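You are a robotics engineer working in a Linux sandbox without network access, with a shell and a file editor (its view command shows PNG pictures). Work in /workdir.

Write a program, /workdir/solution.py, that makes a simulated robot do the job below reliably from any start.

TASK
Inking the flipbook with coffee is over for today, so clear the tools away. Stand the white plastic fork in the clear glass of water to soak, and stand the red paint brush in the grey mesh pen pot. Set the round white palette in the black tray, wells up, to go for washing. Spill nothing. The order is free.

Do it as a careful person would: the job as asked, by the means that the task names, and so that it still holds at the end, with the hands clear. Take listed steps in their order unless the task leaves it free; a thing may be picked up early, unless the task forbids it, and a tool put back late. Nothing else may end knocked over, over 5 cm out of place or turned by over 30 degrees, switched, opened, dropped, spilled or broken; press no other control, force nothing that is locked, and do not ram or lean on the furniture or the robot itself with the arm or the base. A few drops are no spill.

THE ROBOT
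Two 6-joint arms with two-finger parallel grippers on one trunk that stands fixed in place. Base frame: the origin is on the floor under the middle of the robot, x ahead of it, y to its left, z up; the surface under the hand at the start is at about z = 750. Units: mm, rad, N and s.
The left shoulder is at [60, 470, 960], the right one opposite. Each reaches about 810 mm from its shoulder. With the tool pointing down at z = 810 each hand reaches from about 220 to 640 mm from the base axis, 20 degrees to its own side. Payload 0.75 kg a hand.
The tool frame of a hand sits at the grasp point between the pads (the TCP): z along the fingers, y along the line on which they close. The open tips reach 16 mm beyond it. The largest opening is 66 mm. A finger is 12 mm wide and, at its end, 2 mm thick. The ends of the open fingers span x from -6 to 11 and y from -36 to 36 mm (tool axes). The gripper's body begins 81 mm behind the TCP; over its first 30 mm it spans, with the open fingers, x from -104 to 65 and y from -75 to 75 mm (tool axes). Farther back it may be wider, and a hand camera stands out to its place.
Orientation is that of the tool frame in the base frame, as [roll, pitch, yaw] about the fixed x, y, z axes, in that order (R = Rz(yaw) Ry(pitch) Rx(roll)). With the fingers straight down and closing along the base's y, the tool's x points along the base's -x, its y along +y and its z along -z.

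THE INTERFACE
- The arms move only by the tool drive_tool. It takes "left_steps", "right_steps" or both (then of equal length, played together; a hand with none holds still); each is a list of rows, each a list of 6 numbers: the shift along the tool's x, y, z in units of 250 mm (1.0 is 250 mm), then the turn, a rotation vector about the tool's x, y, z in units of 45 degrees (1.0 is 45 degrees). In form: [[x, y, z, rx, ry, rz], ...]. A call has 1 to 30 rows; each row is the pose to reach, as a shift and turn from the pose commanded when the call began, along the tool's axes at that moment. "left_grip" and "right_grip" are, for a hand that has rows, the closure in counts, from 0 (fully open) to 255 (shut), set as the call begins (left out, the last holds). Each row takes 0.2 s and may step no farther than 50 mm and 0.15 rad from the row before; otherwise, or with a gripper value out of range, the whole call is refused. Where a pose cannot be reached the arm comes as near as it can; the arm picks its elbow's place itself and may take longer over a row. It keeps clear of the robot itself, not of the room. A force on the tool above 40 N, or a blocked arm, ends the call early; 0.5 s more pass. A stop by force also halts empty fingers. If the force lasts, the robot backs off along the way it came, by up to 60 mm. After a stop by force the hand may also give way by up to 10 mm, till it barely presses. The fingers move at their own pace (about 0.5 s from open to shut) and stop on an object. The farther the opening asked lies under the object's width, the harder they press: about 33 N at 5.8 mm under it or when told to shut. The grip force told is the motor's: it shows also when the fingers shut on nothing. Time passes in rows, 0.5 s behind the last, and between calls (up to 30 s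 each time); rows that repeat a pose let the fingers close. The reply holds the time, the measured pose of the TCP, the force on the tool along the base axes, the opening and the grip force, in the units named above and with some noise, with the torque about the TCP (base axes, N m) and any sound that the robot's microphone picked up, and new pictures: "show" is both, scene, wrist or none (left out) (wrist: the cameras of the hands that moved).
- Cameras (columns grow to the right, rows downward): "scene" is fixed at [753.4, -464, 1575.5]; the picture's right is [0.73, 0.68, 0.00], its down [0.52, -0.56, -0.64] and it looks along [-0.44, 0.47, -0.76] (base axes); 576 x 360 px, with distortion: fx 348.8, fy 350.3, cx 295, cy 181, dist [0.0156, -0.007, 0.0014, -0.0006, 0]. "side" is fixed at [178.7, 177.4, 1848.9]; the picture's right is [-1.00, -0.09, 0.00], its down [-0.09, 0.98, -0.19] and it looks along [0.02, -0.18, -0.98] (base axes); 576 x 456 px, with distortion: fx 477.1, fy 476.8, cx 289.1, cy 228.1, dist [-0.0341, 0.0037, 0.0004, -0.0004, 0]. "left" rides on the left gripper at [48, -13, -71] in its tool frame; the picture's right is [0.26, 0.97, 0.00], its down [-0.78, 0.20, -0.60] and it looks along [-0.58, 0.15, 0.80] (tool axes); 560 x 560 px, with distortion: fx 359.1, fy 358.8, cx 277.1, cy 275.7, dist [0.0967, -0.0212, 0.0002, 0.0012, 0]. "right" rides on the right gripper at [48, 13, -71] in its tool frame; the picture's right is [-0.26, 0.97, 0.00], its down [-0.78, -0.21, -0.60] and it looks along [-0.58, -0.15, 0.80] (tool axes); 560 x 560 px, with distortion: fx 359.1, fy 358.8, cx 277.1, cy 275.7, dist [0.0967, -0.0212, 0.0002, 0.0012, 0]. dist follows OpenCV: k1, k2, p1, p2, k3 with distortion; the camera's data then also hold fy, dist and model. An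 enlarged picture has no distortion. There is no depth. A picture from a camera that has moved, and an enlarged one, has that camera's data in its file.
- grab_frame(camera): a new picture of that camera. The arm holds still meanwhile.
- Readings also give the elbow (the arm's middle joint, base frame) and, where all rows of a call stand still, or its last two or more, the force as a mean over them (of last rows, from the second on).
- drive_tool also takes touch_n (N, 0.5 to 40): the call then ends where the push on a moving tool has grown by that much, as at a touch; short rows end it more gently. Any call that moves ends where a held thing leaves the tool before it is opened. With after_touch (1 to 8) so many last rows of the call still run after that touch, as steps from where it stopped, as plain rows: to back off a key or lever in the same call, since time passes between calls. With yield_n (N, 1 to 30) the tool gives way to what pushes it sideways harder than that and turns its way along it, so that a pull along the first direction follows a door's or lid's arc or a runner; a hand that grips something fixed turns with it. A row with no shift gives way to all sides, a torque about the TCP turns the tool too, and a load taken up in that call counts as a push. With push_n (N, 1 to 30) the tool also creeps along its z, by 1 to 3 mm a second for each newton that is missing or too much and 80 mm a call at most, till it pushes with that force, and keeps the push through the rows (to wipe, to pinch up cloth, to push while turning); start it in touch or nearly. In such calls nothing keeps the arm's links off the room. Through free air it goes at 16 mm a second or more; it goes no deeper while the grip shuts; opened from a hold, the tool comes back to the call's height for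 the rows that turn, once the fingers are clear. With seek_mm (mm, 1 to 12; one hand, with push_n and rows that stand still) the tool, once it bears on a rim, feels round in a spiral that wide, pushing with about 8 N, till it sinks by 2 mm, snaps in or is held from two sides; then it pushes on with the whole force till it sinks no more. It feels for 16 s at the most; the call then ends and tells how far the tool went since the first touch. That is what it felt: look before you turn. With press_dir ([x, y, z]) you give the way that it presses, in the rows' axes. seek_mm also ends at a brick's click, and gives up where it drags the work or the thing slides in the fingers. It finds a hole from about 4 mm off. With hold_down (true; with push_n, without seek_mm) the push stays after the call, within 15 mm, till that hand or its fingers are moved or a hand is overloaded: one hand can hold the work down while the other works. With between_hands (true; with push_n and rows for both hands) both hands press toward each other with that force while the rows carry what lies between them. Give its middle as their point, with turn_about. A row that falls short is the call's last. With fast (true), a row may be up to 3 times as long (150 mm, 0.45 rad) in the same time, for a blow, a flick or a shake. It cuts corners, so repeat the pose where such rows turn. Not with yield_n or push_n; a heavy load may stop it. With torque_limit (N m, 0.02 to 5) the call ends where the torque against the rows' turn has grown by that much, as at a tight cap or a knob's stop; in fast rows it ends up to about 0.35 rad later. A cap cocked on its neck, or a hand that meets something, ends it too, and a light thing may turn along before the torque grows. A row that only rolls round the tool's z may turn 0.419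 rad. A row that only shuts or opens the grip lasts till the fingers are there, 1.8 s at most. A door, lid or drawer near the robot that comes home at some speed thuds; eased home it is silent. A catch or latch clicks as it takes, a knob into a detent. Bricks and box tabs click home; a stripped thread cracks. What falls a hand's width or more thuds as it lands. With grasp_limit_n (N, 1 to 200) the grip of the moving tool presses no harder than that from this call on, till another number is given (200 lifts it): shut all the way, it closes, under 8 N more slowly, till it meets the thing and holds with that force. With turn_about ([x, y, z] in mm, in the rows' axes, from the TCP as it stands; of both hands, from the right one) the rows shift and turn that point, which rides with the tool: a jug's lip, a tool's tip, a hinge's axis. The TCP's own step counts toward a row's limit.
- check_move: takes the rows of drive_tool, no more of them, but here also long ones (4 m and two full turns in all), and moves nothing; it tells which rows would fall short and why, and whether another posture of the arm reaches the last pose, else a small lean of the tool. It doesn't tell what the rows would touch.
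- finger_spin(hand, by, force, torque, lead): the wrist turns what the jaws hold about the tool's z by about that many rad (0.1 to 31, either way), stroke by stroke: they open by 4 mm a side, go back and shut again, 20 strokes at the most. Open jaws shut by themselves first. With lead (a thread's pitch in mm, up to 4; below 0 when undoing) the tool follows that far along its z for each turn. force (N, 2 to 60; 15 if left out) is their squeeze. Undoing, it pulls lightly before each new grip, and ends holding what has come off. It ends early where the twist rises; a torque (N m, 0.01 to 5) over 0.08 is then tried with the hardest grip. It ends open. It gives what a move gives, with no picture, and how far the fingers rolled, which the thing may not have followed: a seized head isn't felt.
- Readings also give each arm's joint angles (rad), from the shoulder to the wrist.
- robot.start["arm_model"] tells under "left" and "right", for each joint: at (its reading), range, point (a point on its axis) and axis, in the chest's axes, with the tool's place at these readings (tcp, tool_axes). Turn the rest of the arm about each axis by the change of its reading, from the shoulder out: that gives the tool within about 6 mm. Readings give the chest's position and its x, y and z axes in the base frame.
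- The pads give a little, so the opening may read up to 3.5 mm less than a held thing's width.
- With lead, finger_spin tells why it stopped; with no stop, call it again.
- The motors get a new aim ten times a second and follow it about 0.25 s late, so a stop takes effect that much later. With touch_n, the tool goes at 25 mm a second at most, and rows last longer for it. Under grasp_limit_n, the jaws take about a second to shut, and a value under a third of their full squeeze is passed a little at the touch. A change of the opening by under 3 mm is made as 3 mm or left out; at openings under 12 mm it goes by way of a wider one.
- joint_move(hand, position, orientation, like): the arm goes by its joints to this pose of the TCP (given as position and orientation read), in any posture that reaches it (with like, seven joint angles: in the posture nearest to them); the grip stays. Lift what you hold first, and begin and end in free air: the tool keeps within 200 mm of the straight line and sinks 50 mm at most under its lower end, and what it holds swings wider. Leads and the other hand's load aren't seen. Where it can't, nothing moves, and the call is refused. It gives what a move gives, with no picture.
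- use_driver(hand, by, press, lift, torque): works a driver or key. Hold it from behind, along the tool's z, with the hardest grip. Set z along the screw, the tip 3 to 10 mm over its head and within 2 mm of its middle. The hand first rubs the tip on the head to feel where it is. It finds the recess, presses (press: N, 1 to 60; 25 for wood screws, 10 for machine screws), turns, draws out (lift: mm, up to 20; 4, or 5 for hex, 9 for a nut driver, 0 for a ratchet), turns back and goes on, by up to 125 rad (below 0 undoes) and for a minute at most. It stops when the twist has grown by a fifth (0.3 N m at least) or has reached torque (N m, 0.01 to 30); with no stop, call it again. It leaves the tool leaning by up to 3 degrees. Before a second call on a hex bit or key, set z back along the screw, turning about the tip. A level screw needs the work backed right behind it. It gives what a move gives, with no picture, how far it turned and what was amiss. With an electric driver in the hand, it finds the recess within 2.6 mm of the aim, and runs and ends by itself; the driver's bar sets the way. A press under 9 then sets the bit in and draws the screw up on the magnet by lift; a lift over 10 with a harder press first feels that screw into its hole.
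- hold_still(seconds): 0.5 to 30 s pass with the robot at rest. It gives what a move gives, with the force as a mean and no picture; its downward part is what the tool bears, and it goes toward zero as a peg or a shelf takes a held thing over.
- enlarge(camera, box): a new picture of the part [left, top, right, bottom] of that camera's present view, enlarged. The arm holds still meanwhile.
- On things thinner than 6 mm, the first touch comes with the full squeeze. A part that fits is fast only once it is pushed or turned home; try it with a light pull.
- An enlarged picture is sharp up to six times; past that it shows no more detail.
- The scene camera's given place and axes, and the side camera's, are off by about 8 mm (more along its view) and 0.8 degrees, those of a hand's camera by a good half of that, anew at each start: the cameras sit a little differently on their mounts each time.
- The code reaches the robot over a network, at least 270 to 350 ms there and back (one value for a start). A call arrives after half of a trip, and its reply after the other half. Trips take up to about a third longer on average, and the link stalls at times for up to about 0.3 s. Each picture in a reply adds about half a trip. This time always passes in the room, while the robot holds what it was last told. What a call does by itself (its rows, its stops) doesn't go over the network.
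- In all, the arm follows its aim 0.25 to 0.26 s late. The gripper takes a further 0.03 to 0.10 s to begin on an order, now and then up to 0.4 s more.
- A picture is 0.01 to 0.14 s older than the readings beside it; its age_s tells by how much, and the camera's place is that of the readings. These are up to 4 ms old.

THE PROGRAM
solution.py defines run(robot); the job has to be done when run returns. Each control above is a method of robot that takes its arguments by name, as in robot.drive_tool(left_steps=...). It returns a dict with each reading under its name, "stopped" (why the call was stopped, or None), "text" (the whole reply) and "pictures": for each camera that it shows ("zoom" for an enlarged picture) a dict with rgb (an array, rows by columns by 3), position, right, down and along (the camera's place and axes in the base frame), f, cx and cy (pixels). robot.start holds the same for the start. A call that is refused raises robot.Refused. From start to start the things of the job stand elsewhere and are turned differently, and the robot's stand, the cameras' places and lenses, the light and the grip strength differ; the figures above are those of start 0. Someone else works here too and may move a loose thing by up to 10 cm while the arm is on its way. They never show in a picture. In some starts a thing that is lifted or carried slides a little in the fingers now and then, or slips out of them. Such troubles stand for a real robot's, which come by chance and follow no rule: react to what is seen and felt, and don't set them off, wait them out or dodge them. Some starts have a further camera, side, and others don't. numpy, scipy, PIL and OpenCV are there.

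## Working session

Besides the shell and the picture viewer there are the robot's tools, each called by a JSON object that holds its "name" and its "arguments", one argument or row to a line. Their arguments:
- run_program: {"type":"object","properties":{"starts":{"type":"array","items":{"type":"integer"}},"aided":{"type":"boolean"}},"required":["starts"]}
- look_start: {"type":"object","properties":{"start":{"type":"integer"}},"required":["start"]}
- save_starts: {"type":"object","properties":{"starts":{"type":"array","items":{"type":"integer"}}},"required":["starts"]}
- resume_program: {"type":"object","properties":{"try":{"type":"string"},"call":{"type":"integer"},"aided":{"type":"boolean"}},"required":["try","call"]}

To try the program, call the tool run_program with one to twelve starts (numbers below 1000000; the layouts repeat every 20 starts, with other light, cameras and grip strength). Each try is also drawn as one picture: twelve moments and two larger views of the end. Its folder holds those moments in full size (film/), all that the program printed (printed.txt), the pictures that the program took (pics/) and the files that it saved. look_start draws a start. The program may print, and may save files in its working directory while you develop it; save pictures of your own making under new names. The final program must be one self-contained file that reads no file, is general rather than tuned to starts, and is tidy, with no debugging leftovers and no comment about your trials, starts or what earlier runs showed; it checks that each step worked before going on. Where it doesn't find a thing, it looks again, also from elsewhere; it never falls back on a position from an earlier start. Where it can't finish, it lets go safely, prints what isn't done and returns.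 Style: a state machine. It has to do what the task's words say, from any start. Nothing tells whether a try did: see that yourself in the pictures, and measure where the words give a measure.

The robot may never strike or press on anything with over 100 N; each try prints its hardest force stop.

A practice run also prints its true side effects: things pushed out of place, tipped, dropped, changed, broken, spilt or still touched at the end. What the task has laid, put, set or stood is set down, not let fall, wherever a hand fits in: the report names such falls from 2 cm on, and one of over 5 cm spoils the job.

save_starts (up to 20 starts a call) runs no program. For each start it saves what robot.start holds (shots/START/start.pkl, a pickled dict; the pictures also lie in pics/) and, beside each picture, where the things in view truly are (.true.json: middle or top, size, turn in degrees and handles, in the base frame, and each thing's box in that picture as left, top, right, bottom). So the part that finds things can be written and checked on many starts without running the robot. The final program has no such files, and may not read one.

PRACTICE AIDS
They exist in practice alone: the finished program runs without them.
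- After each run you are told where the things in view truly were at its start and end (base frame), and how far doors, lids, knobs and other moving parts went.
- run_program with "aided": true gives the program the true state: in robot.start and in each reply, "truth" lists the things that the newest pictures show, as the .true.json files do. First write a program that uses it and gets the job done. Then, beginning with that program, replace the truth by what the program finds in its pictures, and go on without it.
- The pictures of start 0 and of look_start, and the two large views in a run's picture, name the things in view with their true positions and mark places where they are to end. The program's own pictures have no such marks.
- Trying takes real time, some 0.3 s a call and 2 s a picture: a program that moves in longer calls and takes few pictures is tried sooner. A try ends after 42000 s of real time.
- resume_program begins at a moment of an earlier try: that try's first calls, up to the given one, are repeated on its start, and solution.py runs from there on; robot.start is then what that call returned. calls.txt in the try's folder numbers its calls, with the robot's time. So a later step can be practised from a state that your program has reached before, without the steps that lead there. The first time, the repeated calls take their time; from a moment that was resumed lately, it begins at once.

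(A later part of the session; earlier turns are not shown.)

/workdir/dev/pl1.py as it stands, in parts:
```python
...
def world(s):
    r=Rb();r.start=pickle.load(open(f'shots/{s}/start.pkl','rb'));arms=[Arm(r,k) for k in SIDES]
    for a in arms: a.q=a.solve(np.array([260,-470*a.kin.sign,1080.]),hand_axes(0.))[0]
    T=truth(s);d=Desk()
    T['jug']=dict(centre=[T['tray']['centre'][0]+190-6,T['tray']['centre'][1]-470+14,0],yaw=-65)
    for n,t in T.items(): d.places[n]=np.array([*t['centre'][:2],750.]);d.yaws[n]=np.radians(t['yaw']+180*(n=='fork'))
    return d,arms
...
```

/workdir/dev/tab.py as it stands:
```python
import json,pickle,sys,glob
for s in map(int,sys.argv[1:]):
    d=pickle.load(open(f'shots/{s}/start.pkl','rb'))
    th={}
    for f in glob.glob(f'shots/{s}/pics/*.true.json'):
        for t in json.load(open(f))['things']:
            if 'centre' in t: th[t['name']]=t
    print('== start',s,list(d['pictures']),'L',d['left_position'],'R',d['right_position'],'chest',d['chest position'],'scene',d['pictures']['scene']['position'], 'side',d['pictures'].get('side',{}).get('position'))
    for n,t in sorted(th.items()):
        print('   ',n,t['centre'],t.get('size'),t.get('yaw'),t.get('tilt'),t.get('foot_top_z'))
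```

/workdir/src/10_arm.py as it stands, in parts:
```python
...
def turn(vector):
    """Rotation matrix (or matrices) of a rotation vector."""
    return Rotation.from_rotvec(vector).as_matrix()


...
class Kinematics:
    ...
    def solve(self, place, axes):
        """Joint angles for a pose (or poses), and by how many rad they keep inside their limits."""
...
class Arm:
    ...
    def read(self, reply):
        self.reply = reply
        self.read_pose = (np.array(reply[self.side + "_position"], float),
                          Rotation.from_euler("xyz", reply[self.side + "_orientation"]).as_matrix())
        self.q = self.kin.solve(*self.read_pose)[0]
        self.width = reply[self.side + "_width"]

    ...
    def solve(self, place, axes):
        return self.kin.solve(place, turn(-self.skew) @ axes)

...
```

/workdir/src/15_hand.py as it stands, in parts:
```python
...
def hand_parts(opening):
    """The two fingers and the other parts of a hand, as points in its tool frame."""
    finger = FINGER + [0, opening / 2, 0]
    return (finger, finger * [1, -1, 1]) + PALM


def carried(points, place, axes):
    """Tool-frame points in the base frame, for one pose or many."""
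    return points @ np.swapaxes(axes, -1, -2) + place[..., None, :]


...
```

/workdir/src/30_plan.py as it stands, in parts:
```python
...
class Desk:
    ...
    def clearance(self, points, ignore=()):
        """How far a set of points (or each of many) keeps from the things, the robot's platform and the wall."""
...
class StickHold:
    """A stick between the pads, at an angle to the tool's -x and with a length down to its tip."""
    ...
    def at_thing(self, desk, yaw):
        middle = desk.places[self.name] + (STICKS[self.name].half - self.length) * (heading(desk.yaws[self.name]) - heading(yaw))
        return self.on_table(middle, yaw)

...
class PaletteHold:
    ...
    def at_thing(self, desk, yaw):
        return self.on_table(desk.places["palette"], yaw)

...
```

```bash
cd /workdir && cat src/20_vision.py
```

```text
# ---------------------------------------------------------------- pictures

class View:
    """A pinhole picture with its camera's pose, and the part of it that shows the room."""

    def __init__(self, rgb, seen, lens, position, axes):
        self.rgb, self.seen, self.lens, self.position, self.axes = rgb, seen, lens, position, axes

    @staticmethod
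    def camera(picture):
        lens = np.array([[picture["f"], 0, picture["cx"]], [0, picture.get("fy", picture["f"]), picture["cy"]], [0, 0, 1]])
        axes = Rotation.from_matrix(np.array([picture[k] for k in ("right", "down", "along")]).T).as_matrix()
        return lens, np.array(picture["position"], float), axes

    @staticmethod
    def balanced(rgb):
        """The colours with the whitest things made neutral."""
        clear = rgb[rgb.max(-1) < 250]
        white = np.median(clear[clear.min(-1) >= np.percentile(clear.min(-1), 98)], axis=0) + 1
        return rgb * np.clip(white.mean() / white, 0.9, 1.1)

    @classmethod
    def of(cls, picture):
        lens, position, axes = cls.camera(picture)
        bend = np.array(picture.get("dist", np.zeros(5)), float)
        rgb = cv2.undistort(picture["rgb"].astype(np.float32), lens, bend)
        seen = cv2.undistort(np.ones(rgb.shape[:2], np.float32), lens, bend) > 0.99
        return cls(cls.balanced(rgb), seen.astype(np.uint8), lens, position, axes)

    @classmethod
    def joined(cls, tiles):
        """One view blended from enlarged tiles of the same camera."""
        focal = max(tile["f"] for tile in tiles)
        corners = np.array([(np.array(corner) - [tile["cx"], tile["cy"]]) * focal / tile["f"]
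                            for tile in tiles for corner in ((0, 0), tile["rgb"].shape[1::-1])])
        lens = np.array([[focal, 0, -corners[:, 0].min()], [0, focal, -corners[:, 1].min()], [0, 0, 1]])
        size, total = np.ptp(corners, axis=0).astype(int).tolist(), 0.0
        for tile in tiles:
            own, position, axes = cls.camera(tile)
            share = np.outer(*(np.bartlett(count) for count in tile["rgb"].shape[:2]))[..., None]
            layers = np.dstack([tile["rgb"] * share, share]).astype(np.float32)
            total = total + cv2.warpPerspective(layers, lens @ np.linalg.inv(own), size)
        share = total[..., 3:]
        rgb = cls.balanced(total[..., :3] / np.maximum(share, 1e-9))
        return cls(rgb, (share[..., 0] > 0).astype(np.uint8), lens, position, axes)

    def moved(self, shift=0.0, spin=np.zeros(3), pivot=0.0):
        """The same picture with the camera's pose corrected."""
        position = turn(spin) @ (self.position - pivot) + pivot + shift
        return View(self.rgb, self.seen, self.lens, position, turn(spin) @ self.axes)

    def pixels(self, points):
        local = (points - self.position) @ self.axes @ self.lens.T
        return local[..., :2] / np.maximum(local[..., 2:], 1.0)

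    def ground(self, pixels, height):
        """Where the rays through these pixels come down to a height."""
        rays = np.insert(pixels, 2, 1.0, axis=-1) @ np.linalg.inv(self.lens).T @ self.axes.T
        return self.position + rays * ((height - self.position[2]) / rays[..., 2])[..., None]

    def shows(self, points):
        spots = np.clip(self.pixels(points), -1, self.seen.shape[::-1]).astype(int) + 1
        return np.pad(self.seen, 1)[spots[..., 1], spots[..., 0]] > 0

    def hide(self, points):
        """Mask what lies behind the hull of these points."""
        hull = cv2.convexHull(np.clip(self.pixels(points), -1e4, 1e4).astype(np.int32))
        cv2.fillConvexPoly(self.seen, hull, 0)

    def plan(self, height, corner, size):
        """The level plane at a height as seen from here, a pixel a millimetre: colours, and where they count."""
        origin = np.append(corner, height) - self.position
        warp = self.lens @ self.axes.T @ np.column_stack([[1, 0, 0], [0, 1, 0], origin])
        blur = 0.4 * self.lens[0, 0] / np.linalg.norm(origin + np.append(size, 0) / 2)
        rgb = cv2.GaussianBlur(self.rgb, (0, 0), blur) if blur > 0.5 else self.rgb
        rgb, seen = (cv2.warpPerspective(layer, warp, size.tolist(), flags=cv2.INTER_LINEAR | cv2.WARP_INVERSE_MAP)
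                     for layer in (rgb, self.seen))
        x, y = np.arange(size[0]), np.arange(size[1])[:, None]
        steep = np.hypot(x + origin[0], y + origin[1]) < -2.6 * origin[2]
        seen[~steep | (warp[2, 0] * x + warp[2, 1] * y + warp[2, 2] < 1.0)] = 0
        return rgb, cv2.erode(seen, np.ones((7, 7), np.uint8))


def slope(layer, blur):
    layer = cv2.GaussianBlur(layer, (0, 0), blur)
    return cv2.Sobel(layer, -1, 1, 0, scale=0.125) + 1j * cv2.Sobel(layer, -1, 0, 1, scale=0.125)


def smooth(field, blur):
    return cv2.GaussianBlur(field.real, (0, 0), blur) + 1j * cv2.GaussianBlur(field.imag, (0, 0), blur)


def edges(rgb):
    """The way in which it gets lighter, nearly of length one at any clear edge."""
    field = slope(np.log(rgb.mean(-1) + 12), 1.2)
    return field / (np.abs(field) + 0.025)


def lines(rgb):
    """The doubled direction across thin lines and edges of either sign."""
    field = slope(np.log(rgb.mean(-1) + 12), 0.6)
    return smooth(field ** 2 / (np.abs(field) ** 2 + 0.02 ** 2), 1.0)


def bands(rgb):
    """Lines, spread by a few millimetres."""
    field = smooth(lines(rgb), 2.5)
    return field / np.hypot(np.abs(field), 0.25)


def reds(rgb):
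    return np.clip(4.0 * (rgb[..., 0] - rgb[..., 1]) / (rgb.sum(-1) + 40) - 0.15, 0, 1)


def creams(rgb):
    warmth = (rgb[..., 0] - rgb[..., 2]) / (rgb.sum(-1) + 40)
    return np.clip((0.034 - np.abs(warmth - 0.047)) / 0.015, 0, 1) * np.clip((rgb[..., 1] - 50) / 40, 0, 1)


TURNS = {edges: 1, lines: 2, bands: 2, reds: 0, creams: 0}


def ring(weight, radius, count=48):
    """Probes on a circle, facing inward."""
    way = np.exp(2j * np.pi * np.arange(count) / count)
    return weight, radius * way, -way


def flanks(weight, *corners, step=4.0):
    """Probes along a chain of corners and along its mirror image in the x axis, facing inward."""
    spots, ways = [], []
    for a, b in zip(corners, corners[1:]):
        count = int(abs(b - a) / step) + 1
        spots += [a + (b - a) * (k + 0.5) / count for k in range(count)]
        ways += [-1j * (b - a) / abs(b - a)] * count
    return weight, np.r_[spots, np.conj(spots)], np.r_[ways, np.conj(ways)]


class Layer:
    """Probes in one level plane: what a cue should read at spots (x + iy) around a thing's middle."""

    def __init__(self, cue, height, *parts):
        self.cue, self.height = cue, TABLE + height
        self.spots = np.concatenate([spots for _, spots, _ in parts])
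        self.wants = np.concatenate([weight * ways ** TURNS[cue] / len(ways) for weight, _, ways in parts])

    def turned(self, yaw):
        spin = np.exp(1j * np.asarray(yaw))[..., None]
        return self.spots * spin, self.wants * spin ** TURNS[self.cue]


class Shape:
    """How a thing looks from above; `least` is the match that counts as seeing it."""

    def __init__(self, *layers, least, yaws=1, cell=3):
        self.layers, self.least, self.cell = layers, least, cell
        self.yaws = np.arange(yaws) * 2 * np.pi / yaws
        self.radius = cell * int(max(np.abs(layer.spots).max() for layer in layers) / cell + 6)

    def search(self, view, low, high, tries=3):
        """The best matches with the middle between two corners, as (match, visible share, x, y, yaw)."""
        corner = np.floor(low) - self.radius
        size = self.cell * ((high - low) // self.cell + 1).astype(int) + 2 * self.radius
        plans = {height: view.plan(height, corner, size) for height in {layer.height for layer in self.layers}}
        if not any(seen.any() for _, seen in plans.values()):
            return []
        masks = [plans[layer.height][1] for layer in self.layers]
        fields = [(layer.cue(plans[layer.height][0]) * mask).astype(np.complex64) for layer, mask in zip(self.layers, masks)]
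        scores = sum(self.sweep(layer, field) for layer, field in zip(self.layers, fields))
        found = []
        for _ in range(tries):
            turned, row, column = np.unravel_index(scores.argmax(), scores.shape)
            alike = np.cos(self.yaws - self.yaws[turned]) > 0.5
            scores[alike, max(row - 4, 0):row + 5, max(column - 4, 0):column + 5] = -1.0
            spot = self.cell * (column + 1j * row) + (self.radius + self.cell // 2) * (1 + 1j)
            match, share, spot, yaw = self.refine(fields, masks, spot, self.yaws[turned])
            found.append((match, share, spot.real + corner[0], spot.imag + corner[1], yaw))
        return sorted(found, reverse=True)

    def sweep(self, layer, field):
        """A layer's match in each cell and at each yaw."""
        shrink = 1 / self.cell
        coarse = cv2.resize(np.dstack([field.real, field.imag]), None, fx=shrink, fy=shrink, interpolation=cv2.INTER_AREA)
        half, scores = self.radius // self.cell, []
        for spots, wants in zip(*layer.turned(self.yaws)):
            kernel = np.zeros((2 * half + 1, 2 * half + 1), np.complex64)
            np.add.at(kernel, self.index(spots * shrink + half * (1 + 1j)), wants)
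            scores.append(cv2.matchTemplate(coarse, np.dstack([kernel.real, kernel.imag]), cv2.TM_CCORR))
        return np.array(scores)

    def refine(self, fields, masks, spot, yaw):
        """The best match within a few millimetres and a step of yaw."""
        steps = np.arange(-self.cell - 2, self.cell + 3)
        middles = (spot + steps + 1j * steps[:, None]).reshape(-1, 1, 1)
        yaws = yaw + (np.linspace(-1.25, 1.25, 11) * self.yaws[1] if len(self.yaws) > 1 else np.zeros(1))
        match = shown = whole = 0.0
        for layer, field, mask in zip(self.layers, fields, masks):
            spots, wants = layer.turned(yaws)
            at = self.index(middles + spots)
            match = match + (field[at] * wants.conj()).real.sum(-1)
            shown = shown + (mask[at] * np.abs(wants)).sum(-1)
            whole += np.abs(layer.wants).sum()
        best = np.unravel_index(match.argmax(), match.shape)
        return match[best], shown[best] / whole, middles[best[0], 0, 0], yaws[best[1]]

    @staticmethod
    def index(spots):
        return np.rint(spots.imag).astype(int), np.rint(spots.real).astype(int)


SHAPES = {
    "palette": Shape(Layer(edges, 10, ring(0.75, 79.3, 96)), Layer(lines, 10, ring(0.25, 39)), least=0.52),
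    "pot": Shape(Layer(lines, 96, ring(0.2, 39.5)), Layer(edges, 96, ring(-0.25, 37), ring(0.25, 41.5)),
                 Layer(edges, 10, ring(0.3, 42)), least=0.52),
    "jug": Shape(Layer(creams, 20, ring(0.2, 26)), Layer(edges, 20, ring(0.25, 30)),
                 Layer(creams, 60, ring(0.15, 20), flanks(0.15, 30, 56), ring(-0.3, 72)),
                 Layer(creams, 79, ring(0.1, 21)), Layer(lines, 79, ring(0.15, 22)), least=0.5, yaws=24),
    "glass": Shape(Layer(lines, 91, ring(0.6, 39.5, 80)), Layer(edges, 47, ring(0.25, 34.3)),
                   Layer(lines, 6, ring(0.15, 35)), least=0.4),
    "tray": Shape(Layer(bands, 65, flanks(0.55, -166 + 126j, 171 + 126j, 171), flanks(0.1, -171 + 100j, -171 + 124j),
                        flanks(-0.03, -215 + 126j, -180 + 126j), flanks(-0.03, 180 + 126j, 215 + 126j),
                        flanks(-0.04, 171 + 135j, 171 + 170j)),
                  Layer(bands, 5, flanks(0.1, -169, -169 + 95j), flanks(0.25, -150 - 109j, 150 + 109j)),
                  least=0.55, yaws=120, cell=5),
    "fork": Shape(Layer(edges, 3, flanks(0.33, -76, -75 + 3j, -72 + 5.5j, -66 + 6.5j, -40 + 5.6j),
                        flanks(0.37, 16 + 3.8j, 24 + 8j, 32 + 10.8j, 45 + 11j, 70 + 9j)),
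                  Layer(edges, 8, flanks(0.3, -40 + 5.6j, 5 + 3.6j, 16 + 3.8j)), least=0.72, yaws=90),
    "brush": Shape(Layer(reds, 3, flanks(0.8, -42, 80), flanks(-0.8, -42 + 8j, 80 + 8j),
                         flanks(-0.1, -66, -45), flanks(-0.1, 96, 112)),
                   Layer(lines, 3, flanks(0.2, -88 + 2j, -44 + 2.5j)), least=0.55, yaws=120),
}


def palette_outline(view, middle):
    """Pixels on the palette's outline, found along spokes from its rough middle."""
    corner = np.floor(middle) - 110
    rgb, seen = view.plan(TABLE + 10, corner, np.array([220, 220]))
    radii, ways = np.arange(64, 97, 0.25), ring(1, 1, 120)[1]
    spots = complex(*(middle - corner)) + ways[:, None] * radii
    maps = spots.real.astype(np.float32), spots.imag.astype(np.float32)
    light = cv2.remap(cv2.GaussianBlur(rgb.mean(-1), (0, 0), 0.7), *maps, cv2.INTER_LINEAR)
    drop = np.log(light[:, :-12] + 60) - np.log(light[:, 12:] + 60)
    edge = (light[:, 4:-8] - light[:, 8:-4]) * (drop > 0.8 * drop.max(1, keepdims=True))
    clear = (drop.max(1) > 0.5) & cv2.remap(seen, *maps, cv2.INTER_NEAREST).all(1)
    spots = (spots[np.arange(len(spots)), edge.argmax(1) + 6] + complex(*corner))[clear]
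    return view.pixels(np.column_stack([spots.real, spots.imag, np.full(len(spots), TABLE + 10)]))


def fit_skews(sights, middle):
    """The turn by which each hand's readings are off, from sights (side, view, TCP, outline) of the palette.

    Returns the turns, the palette's middle and the worst misfit of a sight, in spreads.
    """
    def misfits(x):
        parts = [x[2:8] / 0.08]
        for (side, view, tcp, outline), own in zip(sights, x[8:].reshape(-1, 6)):
            view = view.moved(own[:3] * 3.0, x[2:8].reshape(2, 3)[SIDES.index(side)] + own[3:] * 0.014, tcp)
            spokes = view.ground(outline, TABLE + 12)[:, :2] - x[:2]
            slant = (x[:2] - view.position[:2]) / (view.position[2] - TABLE)
            error = np.linalg.norm(spokes, axis=1) - 79.0 - 1.5 * np.abs(unit(spokes) @ slant)
            parts += [np.arcsinh(error / 0.5) * 0.6, own]
        return np.concatenate(parts)

    x = least_squares(misfits, np.r_[middle, np.zeros(6 + 6 * len(sights))], x_scale="jac").x
    return dict(zip(SIDES, x[2:8].reshape(2, 3))), x[:2], np.abs(x[8:]).max()
```

```bash
cd /workdir && cat src/30_plan.py && cat dev/lib.py dev/pl1.py
```

```text
# ---------------------------------------------------------------- the desk and the plans

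Stick = namedtuple("Stick", "cup half grip widths opening")
STICKS = {"fork": Stick("glass", 76.0, 124.0, (2.0, 17.0), 34.0), "brush": Stick("pot", 92.5, 114.0, (3.5, 9.0), 28.0)}
POSTS = {"pot": (42.0, 99.0), "glass": (41.0, 93.0), "jug": (33.0, 81.0), "palette": (80.0, 14.0)}
CUP_FLOOR = TABLE + 7.0
TRAY_FLOOR = TABLE + 4.0
TRAY_INSIDE = np.array([165.0, 120.0])
PAD = np.array([1.0, 0.0, 13.0])
RING = 59.0
LEAN = np.radians(25.0)
COMPASS = np.radians(np.arange(0.0, 360.0, 10.0))


class Desk:
    """Where the things are. A stick's yaw points to the end that goes down into its cup."""

    def __init__(self):
        self.places, self.yaws, self.standing = {}, {}, {}

    def posts(self):
        """Everything but the tray as upright cylinders: (name, place, radius, top)."""
        for name, place in self.places.items():
            if name in POSTS:
                yield name, place, POSTS[name][0], TABLE + POSTS[name][1]
            if name == "jug":
                yield name, place + 44 * heading(self.yaws[name]), 18.0, TABLE + 72
            if name in STICKS:
                for along in np.linspace(-1, 1, 11) * STICKS[name].half:
                    yield name, place + along * heading(self.yaws[name]), 8.0, TABLE + 10
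        for name, (foot, top) in self.standing.items():
            for point in np.linspace(foot, top, 9)[5:]:
                yield name, point, 18.0, point[2] + 8

    def in_tray(self, points):
        """Points along and across the tray, from its middle."""
        return ((points - self.places["tray"]) @ about(2, self.yaws["tray"]))[..., :2]

    def clearance(self, points, ignore=()):
        """How far a set of points (or each of many) keeps from the things, the robot's platform and the wall."""
        x, y, z = np.moveaxis(points.astype(np.float32), -1, 0)
        gaps = [(x - 177.0, 834.0), (790.0 - x, 3000.0)]
        gaps += [(np.hypot(x - place[0], y - place[1]) - radius, top)
                 for name, place, radius, top in self.posts() if name not in ignore]
        if "tray" in self.places and "tray" not in ignore:
            gaps.append((np.abs((np.abs(self.in_tray(points)) - TRAY_INSIDE - 4).max(-1)) - 4, TABLE + 66))
        return np.min([np.where(np.minimum(out, z - top) > 0, np.hypot(out, z - top), np.maximum(out, z - top)).min(-1)
                       for out, top in gaps], axis=0)


def cost_of(desk, arm, places, axes, points, ignore=(), margin=0.0):
    """What speaks against each pose: little room in the joints or around the points, and the way there."""
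    q, room = arm.solve(places, axes)
    cost, able = np.full(room.shape, np.inf), room > 0
    axes = np.broadcast_to(axes, room.shape + (3, 3))
    clear = desk.clearance(carried(points, places[able], axes[able]), ignore) - margin
    cost[able] = np.where(clear > 1, np.exp((10 - np.maximum(clear, 0)) / 8), np.inf)
    return cost + np.exp(-np.maximum(room, 0) / 0.1) + 0.04 * np.linalg.norm(q - arm.q, axis=-1)


def cheapest(cost):
    return np.unravel_index(cost.argmin(), cost.shape)


class StickHold:
    """A stick between the pads, at an angle to the tool's -x and with a length down to its tip."""

    def __init__(self, name, angle, length):
        self.name, self.angle, self.length = name, angle, length
        self.way = np.array([-np.cos(angle), 0.0, np.sin(angle)])
        self.tip = PAD + length * self.way
        self.points = np.linspace(self.tip, self.tip - 2 * STICKS[name].half * self.way, 13)
        self.opening, self.widths = STICKS[name].opening, STICKS[name].widths

    def on_table(self, place, yaw):
        """The hand's pose with the stick lying at this place and yaw, and the fingertips on the table."""
        axes = hand_axes(yaw, self.angle)
        pad = place + (STICKS[self.name].half - self.length) * heading(yaw)
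        return (pad - axes @ PAD) * [1, 1, 0] + (TABLE + tip_depth(self.angle)) * UP, axes

    def in_cup(self, cup, yaw):
        """The hand's pose with the stick leaning through the middle of the cup, its tip just over the floor."""
        axes = hand_axes(yaw, self.angle + LEAN - np.pi / 2)
        tip = cup * [1, 1, 0] + 43 * np.tan(LEAN) * heading(yaw) + (CUP_FLOOR + 3) * UP
        return tip - axes @ self.tip, axes

    def at_rest(self, cup, yaw):
        """Foot and top of the stick once it has sunk against the cup's rim."""
        foot = cup * [1, 1, 0] + 30 * heading(yaw) + CUP_FLOOR * UP
        return foot, foot + 2 * STICKS[self.name].half * unit(88 * UP - 66 * heading(yaw))

    def pick(self, desk, arm):
        """The cost of the best way to take the stick, and the hand's yaw for it."""
        askew = np.radians([0.0, -8.0, 8.0, -15.0, 15.0])
        yaws = desk.yaws[self.name] + askew
        places, axes = self.at_thing(desk, yaws)
        hand = np.vstack(hand_parts(self.opening))
        cost = cost_of(desk, arm, places, axes, hand, [self.name]) + 6 * np.abs(askew)
        cost[arm.solve(places + 35 * UP, axes)[1] < -0.05] = np.inf
        return cost.min(), askew[cost.argmin()]

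    def at_thing(self, desk, yaw):
        middle = desk.places[self.name] + (STICKS[self.name].half - self.length) * (heading(desk.yaws[self.name]) - heading(yaw))
        return self.on_table(middle, yaw)

    def drop(self, desk, arm):
        """The cost of the best way to stand the stick in its cup, and the hand's yaw for it."""
        cup = STICKS[self.name].cup
        places, axes = self.in_cup(desk.places[cup], COMPASS)
        hand = np.vstack(hand_parts(self.opening))
        cost = cost_of(desk, arm, places, axes, hand, [self.name, cup], 6.0)
        for rise in (60.0, 125.0):
            cost += cost_of(desk, arm, places + rise * UP, axes, hand, [self.name, cup]) / 2
        tops = np.array([self.at_rest(desk.places[cup], yaw)[1] for yaw in COMPASS])
        for other in {"glass", "pot", "tray"} - {cup}:
            away = np.linalg.norm((tops - desk.places[other])[:, :2], axis=1) - 120 * (other == "tray")
            cost += np.exp((60 - away) / 35)
        return cost.min(), COMPASS[cost.argmin()]


class PaletteHold:
    """The palette's ring of wells between the fingers, with its middle to one side of the tool."""

    name, opening, widths = "palette", 66.0, (35.0, 47.0)

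    def __init__(self, pitch, side):
        self.angle, self.side = pitch, side
        flat = RING * side * np.array([0.0, 1.0, 0.0]) + 80 * heading(COMPASS) + (6 - tip_depth(pitch)) * UP
        self.points = flat @ hand_axes(0.0, pitch)

    def on_table(self, place, yaw):
        axes = hand_axes(yaw, self.angle)
        return (place - RING * self.side * axes[..., 1]) * [1, 1, 0] + (TABLE + tip_depth(self.angle)) * UP, axes

    def at_thing(self, desk, yaw):
        return self.on_table(desk.places["palette"], yaw)

    def costs(self, desk, arm, middles, rise):
        """The cost of having the hand at the palette, for each place of its middle and each yaw."""
        places, axes = self.on_table(middles[:, None], COMPASS)
        cost = cost_of(desk, arm, places, axes, np.vstack(hand_parts(self.opening)), ["palette"])
        return np.where(arm.solve(places + rise * UP, axes)[1] < -0.05, np.inf, cost)

    def pick(self, desk, arm):
        cost = self.costs(desk, arm, desk.places["palette"][None], 35.0)[0]
        return cost.min(), COMPASS[cost.argmin()]

    def drop(self, desk, arm):
        """The cost of the best way to set the palette in the tray, and its place and the hand's yaw for it."""
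        offsets = np.array([(u, v, 0.0) for u in (-55, -28, 0, 28, 55) for v in (-15, 0, 15)])
        middles = desk.places["tray"] + offsets @ about(2, desk.yaws["tray"]).T
        gaps = (TRAY_INSIDE - 80 - np.abs(offsets[:, :2])).min(1)
        cost = self.costs(desk, arm, middles, 110.0) + np.exp((20 - gaps[:, None]) / 10)
        spot, yaw = cheapest(cost)
        return cost.min(), middles[spot], COMPASS[yaw]


Plan = namedtuple("Plan", "cost arm hold yaw")


def plan_stick(desk, arms, name):
    plans = []
    for arm in arms:
        for pitch in (20.0, 12.0, 4.0, 28.0):
            hold = StickHold(name, np.radians(pitch), STICKS[name].grip)
            cost, askew = hold.pick(desk, arm)
            plans.append(Plan(cost + hold.drop(desk, arm)[0] + abs(pitch - 18) / 25, arm, hold, askew))
    return min(plans, key=lambda plan: plan.cost)


def plan_palette(desk, arms):
    plans = []
    for arm in arms:
        for pitch in (0.0, 12.0, 22.0, 30.0, 37.0):
            for side in (-1, 1):
                hold = PaletteHold(np.radians(pitch), side)
                cost, yaw = hold.pick(desk, arm)
                if np.isfinite(cost):
                    plans.append(Plan(cost + hold.drop(desk, arm)[0] + (pitch / 40) ** 2, arm, hold, yaw))
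    return min(plans, key=lambda plan: plan.cost, default=Plan(np.inf, None, None, None))
import sys,pickle,glob,json,time
import numpy as np
G={}
def load(*names):
    src=''.join(open(f).read() for f in sorted(glob.glob('/workdir/src/*.py')) if not names or any(n in f for n in names))
    exec(compile(src,'solution','exec'),G); return G
NAMES={'fork':'stained plastic fork','glass':'rinsing glass','palette':'paint palette','tray':'card tray','brush':'paint brush','pot':'pen pot','jug':'small coffee jug'}
def truth(s):
    th={}
    for k in (s%20,s%20+20):
        for f in glob.glob(f'/workdir/shots/{k}/pics/*.true.json'):
            for t in json.load(open(f))['things']:
                if 'centre' in t: th[t['name']]=t
    return {k:th.get(n) for k,n in NAMES.items()}
from lib import *
g=load('10_','15_','20_','30_'); globals().update(g)
np.set_printoptions(precision=0,suppress=True,linewidth=200)
class Rb: pass
def world(s):
    r=Rb();r.start=pickle.load(open(f'shots/{s}/start.pkl','rb'));arms=[Arm(r,k) for k in SIDES]
    for a in arms: a.q=a.solve(np.array([260,-470*a.kin.sign,1080.]),hand_axes(0.))[0]
    T=truth(s);d=Desk()
    T['jug']=dict(centre=[T['tray']['centre'][0]+190-6,T['tray']['centre'][1]-470+14,0],yaw=-65)
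    for n,t in T.items(): d.places[n]=np.array([*t['centre'][:2],750.]);d.yaws[n]=np.radians(t['yaw']+180*(n=='fork'))
    return d,arms
if __name__=='__main__':
  for s in range(20):
    d,arms=world(s);line=f'{s:2d}';t=time.time()
    for n in('fork','brush'):
        p=plan_stick(d,arms,n);c,y=p.hold.drop(d,p.arm);pl,ax=p.hold.at_thing(d,d.yaws[n]+p.yaw)
        cl=d.clearance(carried(np.vstack(hand_parts(p.hold.opening)),pl,ax),[n])
        pl,ax=p.hold.in_cup(d.places[STICKS[n].cup],y);H=carried(np.vstack(hand_parts(p.hold.opening)),pl,ax)
        line+=' | %s %.1f %s p%2.0f a%3.0f cl%3.0f drop %.1f y%3.0f cl%3.0f/%2.0f'%(n[0],p.cost,p.arm.side[0],np.degrees(p.hold.angle),np.degrees(p.yaw),cl,c,np.degrees(y),d.clearance(H,[n,STICKS[n].cup]),d.clearance(H,[n]))
        del d.places[n];d.standing[n]=p.hold.at_rest(d.places[STICKS[n].cup],y)
    p=plan_palette(d,arms)
    if np.isfinite(p.cost):
        c,m,y=p.hold.drop(d,p.arm);line+=' | %.1f %s p%2.0f s%2d y%3.0f drop %.1f %s y%3.0f'%(p.cost,p.arm.side[0],np.degrees(p.hold.angle),p.hold.side,np.degrees(p.yaw),c,m[:2]-d.places['tray'][:2],np.degrees(y))
    print(line,'%.1fs'%(time.time()-t))
```

```bash
cd /workdir && python - <<'E'
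import re
p='src/10_arm.py';s=open(p).read()
s=s.replace('''    return Rotation.from_rotvec(vector).as_matrix()
''','''    vector = np.asarray(vector, float)
    return Rotation.from_rotvec(vector.reshape(-1, 3)).as_matrix().reshape(vector.shape + (3,))
''')
open(p,'w').write(s)
E
python dev/pl1.py; python dev/tab.py 0 1 2 3 4 | head -50
```

```text
 0 | f 1.3 r p20 a  0 cl 20 drop 0.8 y190 cl 52/22 | b 2.6 r p20 a  0 cl  4 drop 0.3 y350 cl 34/ 7 0.2s
 1 | f 3.1 r p 4 a  0 cl  6 drop 0.3 y320 cl 55/22 | b 2.5 r p20 a  0 cl  4 drop 0.2 y340 cl 54/ 7 | 3.6 r p37 s 1 y 20 drop 2.2 [-15.   0.] y 40 0.2s
 2 | f inf l p20 a  0 cl -4 drop 0.2 y 50 cl 65/22 | b 0.4 r p20 a  0 cl 55 drop 0.1 y320 cl114/ 7 | 5.1 l p37 s-1 y340 drop 0.7 [0. 0.] y300 0.3s
 3 | f 1.3 r p12 a  0 cl 32 drop 0.9 y200 cl 49/22 | b 1.2 r p 4 a  0 cl 17 drop 0.1 y310 cl 85/ 7 | 3.0 l p37 s-1 y330 drop 0.8 [0. 0.] y300 0.3s
 4 | f 1.9 r p20 a  0 cl  7 drop 0.3 y160 cl 48/22 | b 1.4 r p20 a  0 cl 10 drop 0.2 y330 cl 55/ 7 0.2s
 5 | f inf l p20 a  0 cl -3 drop 0.2 y 40 cl 59/22 | b 1.7 r p 4 a  0 cl 26 drop 0.2 y310 cl 56/ 7 | 1.2 l p22 s 1 y320 drop 0.4 [ 0. 28.] y 40 0.6s
 6 | f 5.1 r p28 a -8 cl  4 drop 0.5 y280 cl 45/23 | b 1.7 r p 4 a  0 cl 51 drop 0.4 y340 cl 37/ 7 0.2s
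 7 | f 3.7 r p28 a  8 cl  4 drop 0.3 y320 cl 58/23 | b 0.5 r p20 a  0 cl 32 drop 0.3 y350 cl 55/ 7 0.2s
 8 | f inf l p20 a  0 cl -4 drop 0.3 y 40 cl 59/22 | b 0.8 r p20 a  0 cl 19 drop 0.2 y170 cl 68/ 7 | 4.4 l p30 s 1 y280 drop 0.3 [ 0. 28.] y 40 0.3s
 9 | f inf l p20 a  0 cl -3 drop 0.3 y 70 cl 64/22 | b 1.6 r p 4 a  0 cl 15 drop 0.2 y320 cl 47/ 7 | 2.2 l p30 s 1 y310 drop 0.3 [ 0. 28.] y 40 0.4s
10 | f inf l p20 a  0 cl -4 drop 0.3 y 90 cl 77/22 | b 1.9 r p 4 a  0 cl  9 drop 0.1 y310 cl 68/ 7 0.1s
11 | f inf l p20 a  0 cl -4 drop 0.5 y 50 cl 56/22 | b 1.4 r p28 a  0 cl 18 drop 0.3 y100 cl 40/ 8 | 2.9 l p37 s-1 y330 drop 0.8 [0. 0.] y300 0.3s
12 | f 0.5 r p20 a  0 cl 52 drop 0.3 y320 cl 71/22 | b 0.4 r p20 a  0 cl 70 drop 0.2 y350 cl 35/ 7 0.2s
13 | f inf l p20 a  0 cl -4 drop 0.4 y150 cl 42/22 | b 1.0 r p12 a  0 cl 29 drop 0.4 y350 cl 29/ 7 0.2s
14 | f 1.9 r p12 a  0 cl  8 drop 0.3 y330 cl 48/22 | b 2.6 r p28 a  0 cl  7 drop 0.2 y140 cl 51/ 8 0.2s
15 | f 2.5 l p 4 a -8 cl 14 drop 0.3 y 60 cl 40/22 | b 0.6 r p20 a  0 cl 31 drop 0.1 y330 cl 59/ 7 | 1.9 l p37 s 1 y320 drop 0.3 [ 0. 28.] y 40 0.5s
16 | f 3.9 r p20 a  0 cl  2 drop 0.4 y290 cl 38/22 | b 1.3 r p20 a  0 cl 42 drop 0.2 y170 cl 52/ 7 | 2.2 l p37 s 1 y310 drop 0.3 [ 0. 28.] y 40 0.3s
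17 | f 0.8 r p20 a  0 cl 19 drop 0.2 y340 cl 59/22 | b 0.8 r p20 a  0 cl 19 drop 0.2 y320 cl 41/ 7 | 2.3 r p22 s-1 y 60 drop 1.7 [ 15. -55.] y100 0.2s
18 | f inf l p20 a  0 cl -8 drop 0.2 y180 cl 87/22 | b 1.2 r p 4 a  0 cl 40 drop 0.2 y320 cl 73/ 7 | 1.5 l p22 s 1 y330 drop 0.4 [ 0. 28.] y 40 0.6s
19 | f 2.5 r p20 a  0 cl 11 drop 1.4 y190 cl 49/22 | b 0.8 r p20 a  0 cl 19 drop 0.2 y330 cl 58/ 7 | 2.9 l p37 s-1 y330 drop 0.8 [0. 0.] y300 0.3s
== start 0 ['scene', 'right', 'left', 'side'] L [345.9, 77.0, 1032.2] R [306.9, -178.1, 1115.2] chest [-0.0, -0.0, 960.1] scene [ 753.4 -464.  1575.5] side [ 178.7  177.4 1848.9]
    card tray [370.0, 260.0, 782.0] [255.0, 345.0, 65.0] -90.0 0 [750.0, 815.0]
    finished card [606.0, 237.0, 750.0] None None None None
    paint brush [481.0, -248.0, 754.0] [185.0, 7.0, 7.0] -81.0 0 [749.0, 758.0]
    paint palette [579.0, -25.0, 757.0] [159.0, 159.0, 14.0] 91.0 0 [750.0, 764.0]
    paper napkin [470.0, -350.0, 750.0] None None None None
    pen pot [231.0, -105.0, 799.0] [80.0, 80.0, 98.0] -78.0 0 [750.0, 848.0]
    rinsing glass [343.0, 46.0, 796.0] [80.0, 78.0, 92.0] -55.0 0 [750.0, 842.0]
    small coffee jug [560.0, -210.0, 790.0] [92.0, 60.0, 80.0] -65.0 0 [750.0, 830.0]
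    stained plastic fork [429.0, -185.0, 756.0] [152.0, 22.0, 12.0] -94.0 0 [750.0, 762.0]
== start 1 ['scene', 'right', 'left', 'side'] L [341.0, 96.2, 1033.6] R [383.2, -254.0, 1059.3] chest [0.0, 0.1, 960.0] scene [ 779.5 -527.7 1554.6] side [ 806.9   98.8 2124.9]
    card tray [370.0, 160.0, 782.0] [255.0, 345.0, 65.0] -90.0 0 [750.0, 815.0]
    finished card [606.0, 137.0, 750.0] None None None None
    half-inked card [520.0, 400.0, 759.0] None None None None
    light pad power key [603.0, 317.0, 759.0] None None None None
    paint brush [598.0, -201.0, 753.0] [185.0, 7.0, 7.0] 0.0 1 [748.0, 759.0]
    paint palette [590.0, -55.0, 757.0] [159.0, 159.0, 14.0] -90.0 0 [750.0, 764.0]
    paper napkin [470.0, -450.0, 750.0] None None None None
    pen pot [259.0, -245.0, 799.0] [80.0, 80.0, 98.0] -77.0 0 [750.0, 848.0]
    rinsing glass [339.0, -135.0, 796.0] [80.0, 78.0, 92.0] -80.0 0 [750.0, 842.0]
    small coffee jug [560.0, -310.0, 790.0] [92.0, 60.0, 80.0] -65.0 0 [750.0, 830.0]
    stained plastic fork [445.0, -107.0, 756.0] [152.0, 22.0, 12.0] 101.0 0 [750.0, 762.0]
== start 2 ['scene', 'right', 'left', 'side'] L [297.3, 193.7, 1119.8] R [332.7, -122.2, 1033.4] chest [-0.0, -0.1, 960.0] scene [ 615.4 -695.8 1414.9] side [ 516.8 -127.3 2216.7]
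    card tray [420.0, 310.0, 782.0] [255.0, 345.0, 65.0] -90.0 0 [750.0, 815.0]
    paint brush [450.0, -30.0, 753.0] [185.0, 7.0, 7.0] 89.0 1 [748.0, 759.0]
    paint palette [640.0, 96.0, 757.0] [159.0, 159.0, 14.0] -90.0 0 [750.0, 764.0]
    paper napkin [520.0, -300.0, 750.0] None None None None
    pen pot [325.0, -212.0, 799.0] [80.0, 80.0, 98.0] -149.0 0 [750.0, 848.0]
    rinsing glass [327.0, 90.0, 796.0] [80.0, 78.0, 92.0] 170.0 0 [750.0, 842.0]
    small coffee jug [610.0, -160.0, 790.0] [92.0, 60.0, 80.0] -65.0 0 [750.0, 830.0]
    stained plastic fork [492.0, 63.0, 756.0] [152.0, 22.0, 12.0] 91.0 0 [750.0, 762.0]
== start 3 ['scene', 'right', 'left', 'side'] L [343.7, 86.0, 1033.0] R [313.6, -163.9, 1067.0] chest [-0.0, -0.0, 960.0] scene [ 757.6 -416.8 1628.4] side [ 548.6 -177.6 2173. ]
    card tray [370.0, 260.0, 782.0] [255.0, 345.0, 65.0] -90.0 0 [750.0, 815.0]
    finished card [606.0, 237.0, 750.0] None None None None
    paint brush [445.0, -263.0, 754.0] [185.0, 7.0, 7.0] -114.0 0 [749.0, 758.0]
    paint palette [590.0, 46.0, 757.0] [159.0, 159.0, 14.0] -90.0 0 [750.0, 764.0]
    paper napkin [470.0, -350.0, 750.0] None None None None
    pen pot [290.0, -240.0, 799.0] [80.0, 80.0, 98.0] -93.0 0 [750.0, 848.0]
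    rinsing glass [420.0, 62.0, 796.0] [80.0, 78.0, 92.0] 14.0 0 [750.0, 842.0]
    small coffee jug [560.0, -210.0, 790.0] [92.0, 60.0, 80.0] -65.0 0 [750.0, 830.0]
    stained plastic fork [428.0, -76.0, 756.0] [152.0, 22.0, 12.0] -96.0 0 [750.0, 762.0]
== start 4 ['scene', 'right', 'left', 'side'] L [349.7, 53.6, 1033.0] R [326.7, -260.8, 1087.2] chest [-0.1, 0.1, 960.1] scene [-265.6 -411.  1446.9] side [ 679.9  -65.9 1755.9]
    card tray [370.0, 210.0, 782.0] [255.0, 345.0, 65.0] -90.0 0 [750.0, 815.0]
    finished card [606.0, 187.0, 750.0] None None None None
    paint brush [470.0, -263.0, 753.0] [185.0, 7.0, 7.0] -90.0 1 [749.0, 758.0]
    paint palette [553.0, -57.0, 757.0] [159.0, 159.0, 14.0] -77.0 0 [750.0, 764.0]
    paper napkin [470.0, -400.0, 750.0] None None None None
    pen pot [261.0, -216.0, 799.0] [80.0, 80.0, 98.0] 118.0 0 [750.0, 848.0]
    rinsing glass [327.0, -38.0, 796.0] [80.0, 78.0, 92.0] 36.0 0 [750.0, 842.0]
    small coffee jug [560.0, -260.0, 790.0] [92.0, 60.0, 80.0] -65.0 0 [750.0, 830.0]
```

View /workdir/start0/pics/000_side.png

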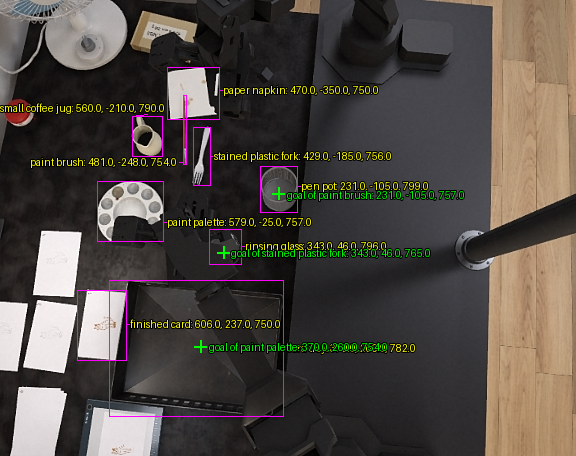

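View /workdir/start0/pics/000_scene.png

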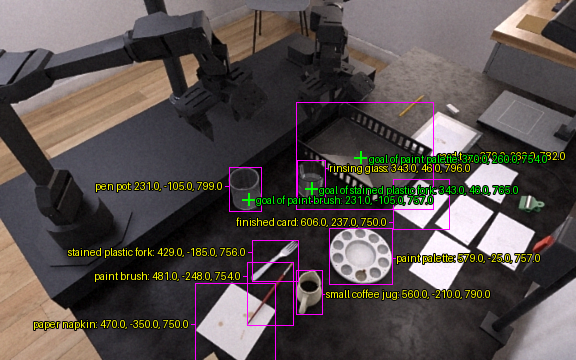

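```bash
cd /workdir && cat > dev/pl2.py <<'E'
from pl1 import *
for s in (2,5,8,9,10,11,13,18,6,16):
    d,arms=world(s);n='fork'
    print(s,{k:v[:2].tolist() for k,v in d.places.items()},np.degrees(d.yaws['fork']))
    for arm in arms:
        out=[]
        for pitch in (-20,-10,0,10,20,30):
            h=StickHold(n,np.radians(pitch),124.)
            pl,ax=h.at_thing(d,d.yaws[n]);q,room=arm.solve(pl,ax)
            H=carried(np.vstack(hand_parts(34.)),pl,ax)
            cl=d.clearance(H,[n])
            who=min([k for k in d.places if k!=n],key=lambda k:d.clearance(H,[j for j in d.places if j!=k]))
            out.append('p%d room %.2f cl %.0f %s'%(pitch,room,cl,who[:3]))
        print('   ',arm.side[0],' | '.join(out))
E
python dev/pl2.py
```

```text
2 {'fork': [492.0, 63.0], 'glass': [327.0, 90.0], 'palette': [640.0, 96.0], 'tray': [420.0, 310.0], 'brush': [450.0, -30.0], 'pot': [325.0, -212.0], 'jug': [604.0, -146.0]} 271.0
    l p-20 room -0.32 cl 15 tra | p-10 room -0.06 cl 8 tra | p0 room 0.09 cl -2 tra | p10 room 0.18 cl -4 tra | p20 room 0.23 cl -4 tra | p30 room 0.25 cl -3 tra
    r p-20 room -0.87 cl 15 tra | p-10 room -1.14 cl 8 tra | p0 room -1.43 cl -2 tra | p10 room -1.72 cl -4 tra | p20 room -2.02 cl -4 tra | p30 room -2.30 cl -3 tra
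5 {'fork': [480.0, 187.0], 'glass': [341.0, 173.0], 'palette': [624.0, 172.0], 'tray': [420.0, 410.0], 'brush': [491.0, -110.0], 'pot': [259.0, -32.0], 'jug': [604.0, -46.0]} 290.0
    l p-20 room 0.19 cl -4 tra | p-10 room 0.30 cl -4 tra | p0 room 0.39 cl -4 tra | p10 room 0.39 cl -4 tra | p20 room 0.24 cl -3 tra | p30 room 0.18 cl -4 tra
    r p-20 room -1.84 cl -4 tra | p-10 room -2.06 cl -4 tra | p0 room -2.29 cl -4 tra | p10 room -2.53 cl -4 tra | p20 room -2.78 cl -3 tra | p30 room -3.02 cl -4 tra
8 {'fork': [446.0, 7.0], 'glass': [295.0, 30.0], 'palette': [579.0, 25.0], 'tray': [370.0, 260.0], 'brush': [393.0, -239.0], 'pot': [371.0, -146.0], 'jug': [554.0, -196.0]} 281.0
    l p-20 room -0.45 cl 17 tra | p-10 room -0.14 cl 7 tra | p0 room 0.09 cl -2 tra | p10 room 0.20 cl -3 tra | p20 room 0.28 cl -4 tra | p30 room 0.22 cl -4 tra
    r p-20 room -0.18 cl 17 tra | p-10 room -0.40 cl 7 tra | p0 room -0.65 cl -2 tra | p10 room -0.91 cl -3 tra | p20 room -1.17 cl -4 tra | p30 room -1.42 cl -4 tra
9 {'fork': [425.0, 33.0], 'glass': [333.0, 10.0], 'palette': [549.0, 15.0], 'tray': [370.0, 260.0], 'brush': [440.0, -276.0], 'pot': [250.0, -194.0], 'jug': [554.0, -196.0]} 273.0
    l p-20 room -0.10 cl -14 gla | p-10 room 0.08 cl -6 gla | p0 room 0.20 cl -4 tra | p10 room 0.28 cl -4 tra | p20 room 0.34 cl -3 tra | p30 room 0.27 cl -4 tra
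    r p-20 room -0.22 cl -14 gla | p-10 room -0.49 cl -6 gla | p0 room -0.79 cl -4 tra | p10 room -1.09 cl -4 tra | p20 room -1.39 cl -3 tra | p30 room -1.67 cl -4 tra
10 {'fork': [490.0, -34.0], 'glass': [387.0, -30.0], 'palette': [621.0, -91.0], 'tray': [420.0, 210.0], 'brush': [508.0, -282.0], 'pot': [272.0, -264.0], 'jug': [604.0, -246.0]} 259.0
    l p-20 room -0.99 cl -13 gla | p-10 room -0.76 cl -6 gla | p0 room -0.54 cl -3 tra | p10 room -0.34 cl -3 tra | p20 room -0.15 cl -4 tra | p30 room -0.05 cl -4 tra
    r p-20 room -0.11 cl -13 gla | p-10 room -0.41 cl -6 gla | p0 room -0.72 cl -3 tra | p10 room -1.04 cl -3 tra | p20 room -1.35 cl -4 tra | p30 room -1.65 cl -4 tra
11 {'fork': [391.0, 34.0], 'glass': [258.0, -65.0], 'palette': [590.0, 45.0], 'tray': [370.0, 260.0], 'brush': [566.0, -76.0], 'pot': [320.0, -187.0], 'jug': [554.0, -196.0]} 269.0
    l p-20 room 0.04 cl -4 tra | p-10 room 0.17 cl -3 tra | p0 room 0.27 cl -3 tra | p10 room 0.34 cl -4 tra | p20 room 0.35 cl -4 tra | p30 room 0.26 cl -3 tra
    r p-20 room -0.03 cl -4 tra | p-10 room -0.31 cl -3 tra | p0 room -0.63 cl -3 tra | p10 room -0.95 cl -4 tra | p20 room -1.27 cl -4 tra | p30 room -1.58 cl -3 tra
13 {'fork': [431.0, -28.0], 'glass': [302.0, -68.0], 'palette': [597.0, -33.0], 'tray': [370.0, 210.0], 'brush': [389.0, -246.0], 'pot': [225.0, -198.0], 'jug': [554.0, -246.0]} 301.0
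    l p-20 room -0.66 cl -3 tra | p-10 room -0.31 cl -3 tra | p0 room 0.03 cl -4 tra | p10 room 0.18 cl -4 tra | p20 room 0.27 cl -4 tra | p30 room 0.02 cl -3 tra
    r p-20 room 0.03 cl -3 tra | p-10 room -0.01 cl -3 tra | p0 room -0.14 cl -4 tra | p10 room -0.30 cl -4 tra | p20 room -0.46 cl -4 tra | p30 room -0.64 cl -3 tra
18 {'fork': [495.0, 27.0], 'glass': [390.0, 72.0], 'palette': [640.0, 195.0], 'tray': [420.0, 410.0], 'brush': [431.0, -93.0], 'pot': [279.0, -82.0], 'jug': [604.0, -46.0]} 122.0
    l p-20 room -0.16 cl 2 gla | p-10 room -0.51 cl 6 gla | p0 room -0.87 cl 5 jug | p10 room -1.23 cl -4 jug | p20 room -1.58 cl -8 jug | p30 room -1.92 cl -16 jug
    r p-20 room -0.88 cl 2 gla | p-10 room -0.78 cl 6 gla | p0 room -0.68 cl 5 jug | p10 room -0.61 cl -4 jug | p20 room -0.56 cl -8 jug | p30 room -0.54 cl -16 jug
6 {'fork': [505.0, 40.0], 'glass': [234.0, 107.0], 'palette': [634.0, 79.0], 'tray': [420.0, 310.0], 'brush': [453.0, -104.0], 'pot': [238.0, -35.0], 'jug': [604.0, -146.0]} 94.0
    l p-20 room -0.20 cl 6 bru | p-10 room -0.46 cl 5 bru | p0 room -0.75 cl 4 bru | p10 room -1.04 cl 4 bru | p20 room -1.32 cl 4 bru | p30 room -1.60 cl 4 bru
    r p-20 room -1.15 cl 6 bru | p-10 room -0.90 cl 5 bru | p0 room -0.65 cl 4 bru | p10 room -0.40 cl 4 bru | p20 room -0.18 cl 4 bru | p30 room -0.04 cl 4 bru
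16 {'fork': [447.0, 79.0], 'glass': [234.0, 92.0], 'palette': [606.0, 53.0], 'tray': [420.0, 310.0], 'brush': [438.0, -235.0], 'pot': [349.0, -64.0], 'jug': [604.0, -146.0]} 84.0
    l p-20 room 0.17 cl 16 tra | p-10 room 0.11 cl 32 tra | p0 room -0.01 cl 30 pot | p10 room -0.27 cl 18 pot | p20 room -0.53 cl 2 pot | p30 room -0.78 cl -12 pot
    r p-20 room -1.14 cl 16 tra | p-10 room -0.83 cl 32 tra | p0 room -0.51 cl 30 pot | p10 room -0.20 cl 18 pot | p20 room 0.03 cl 2 pot | p30 room 0.11 cl -12 pot
```

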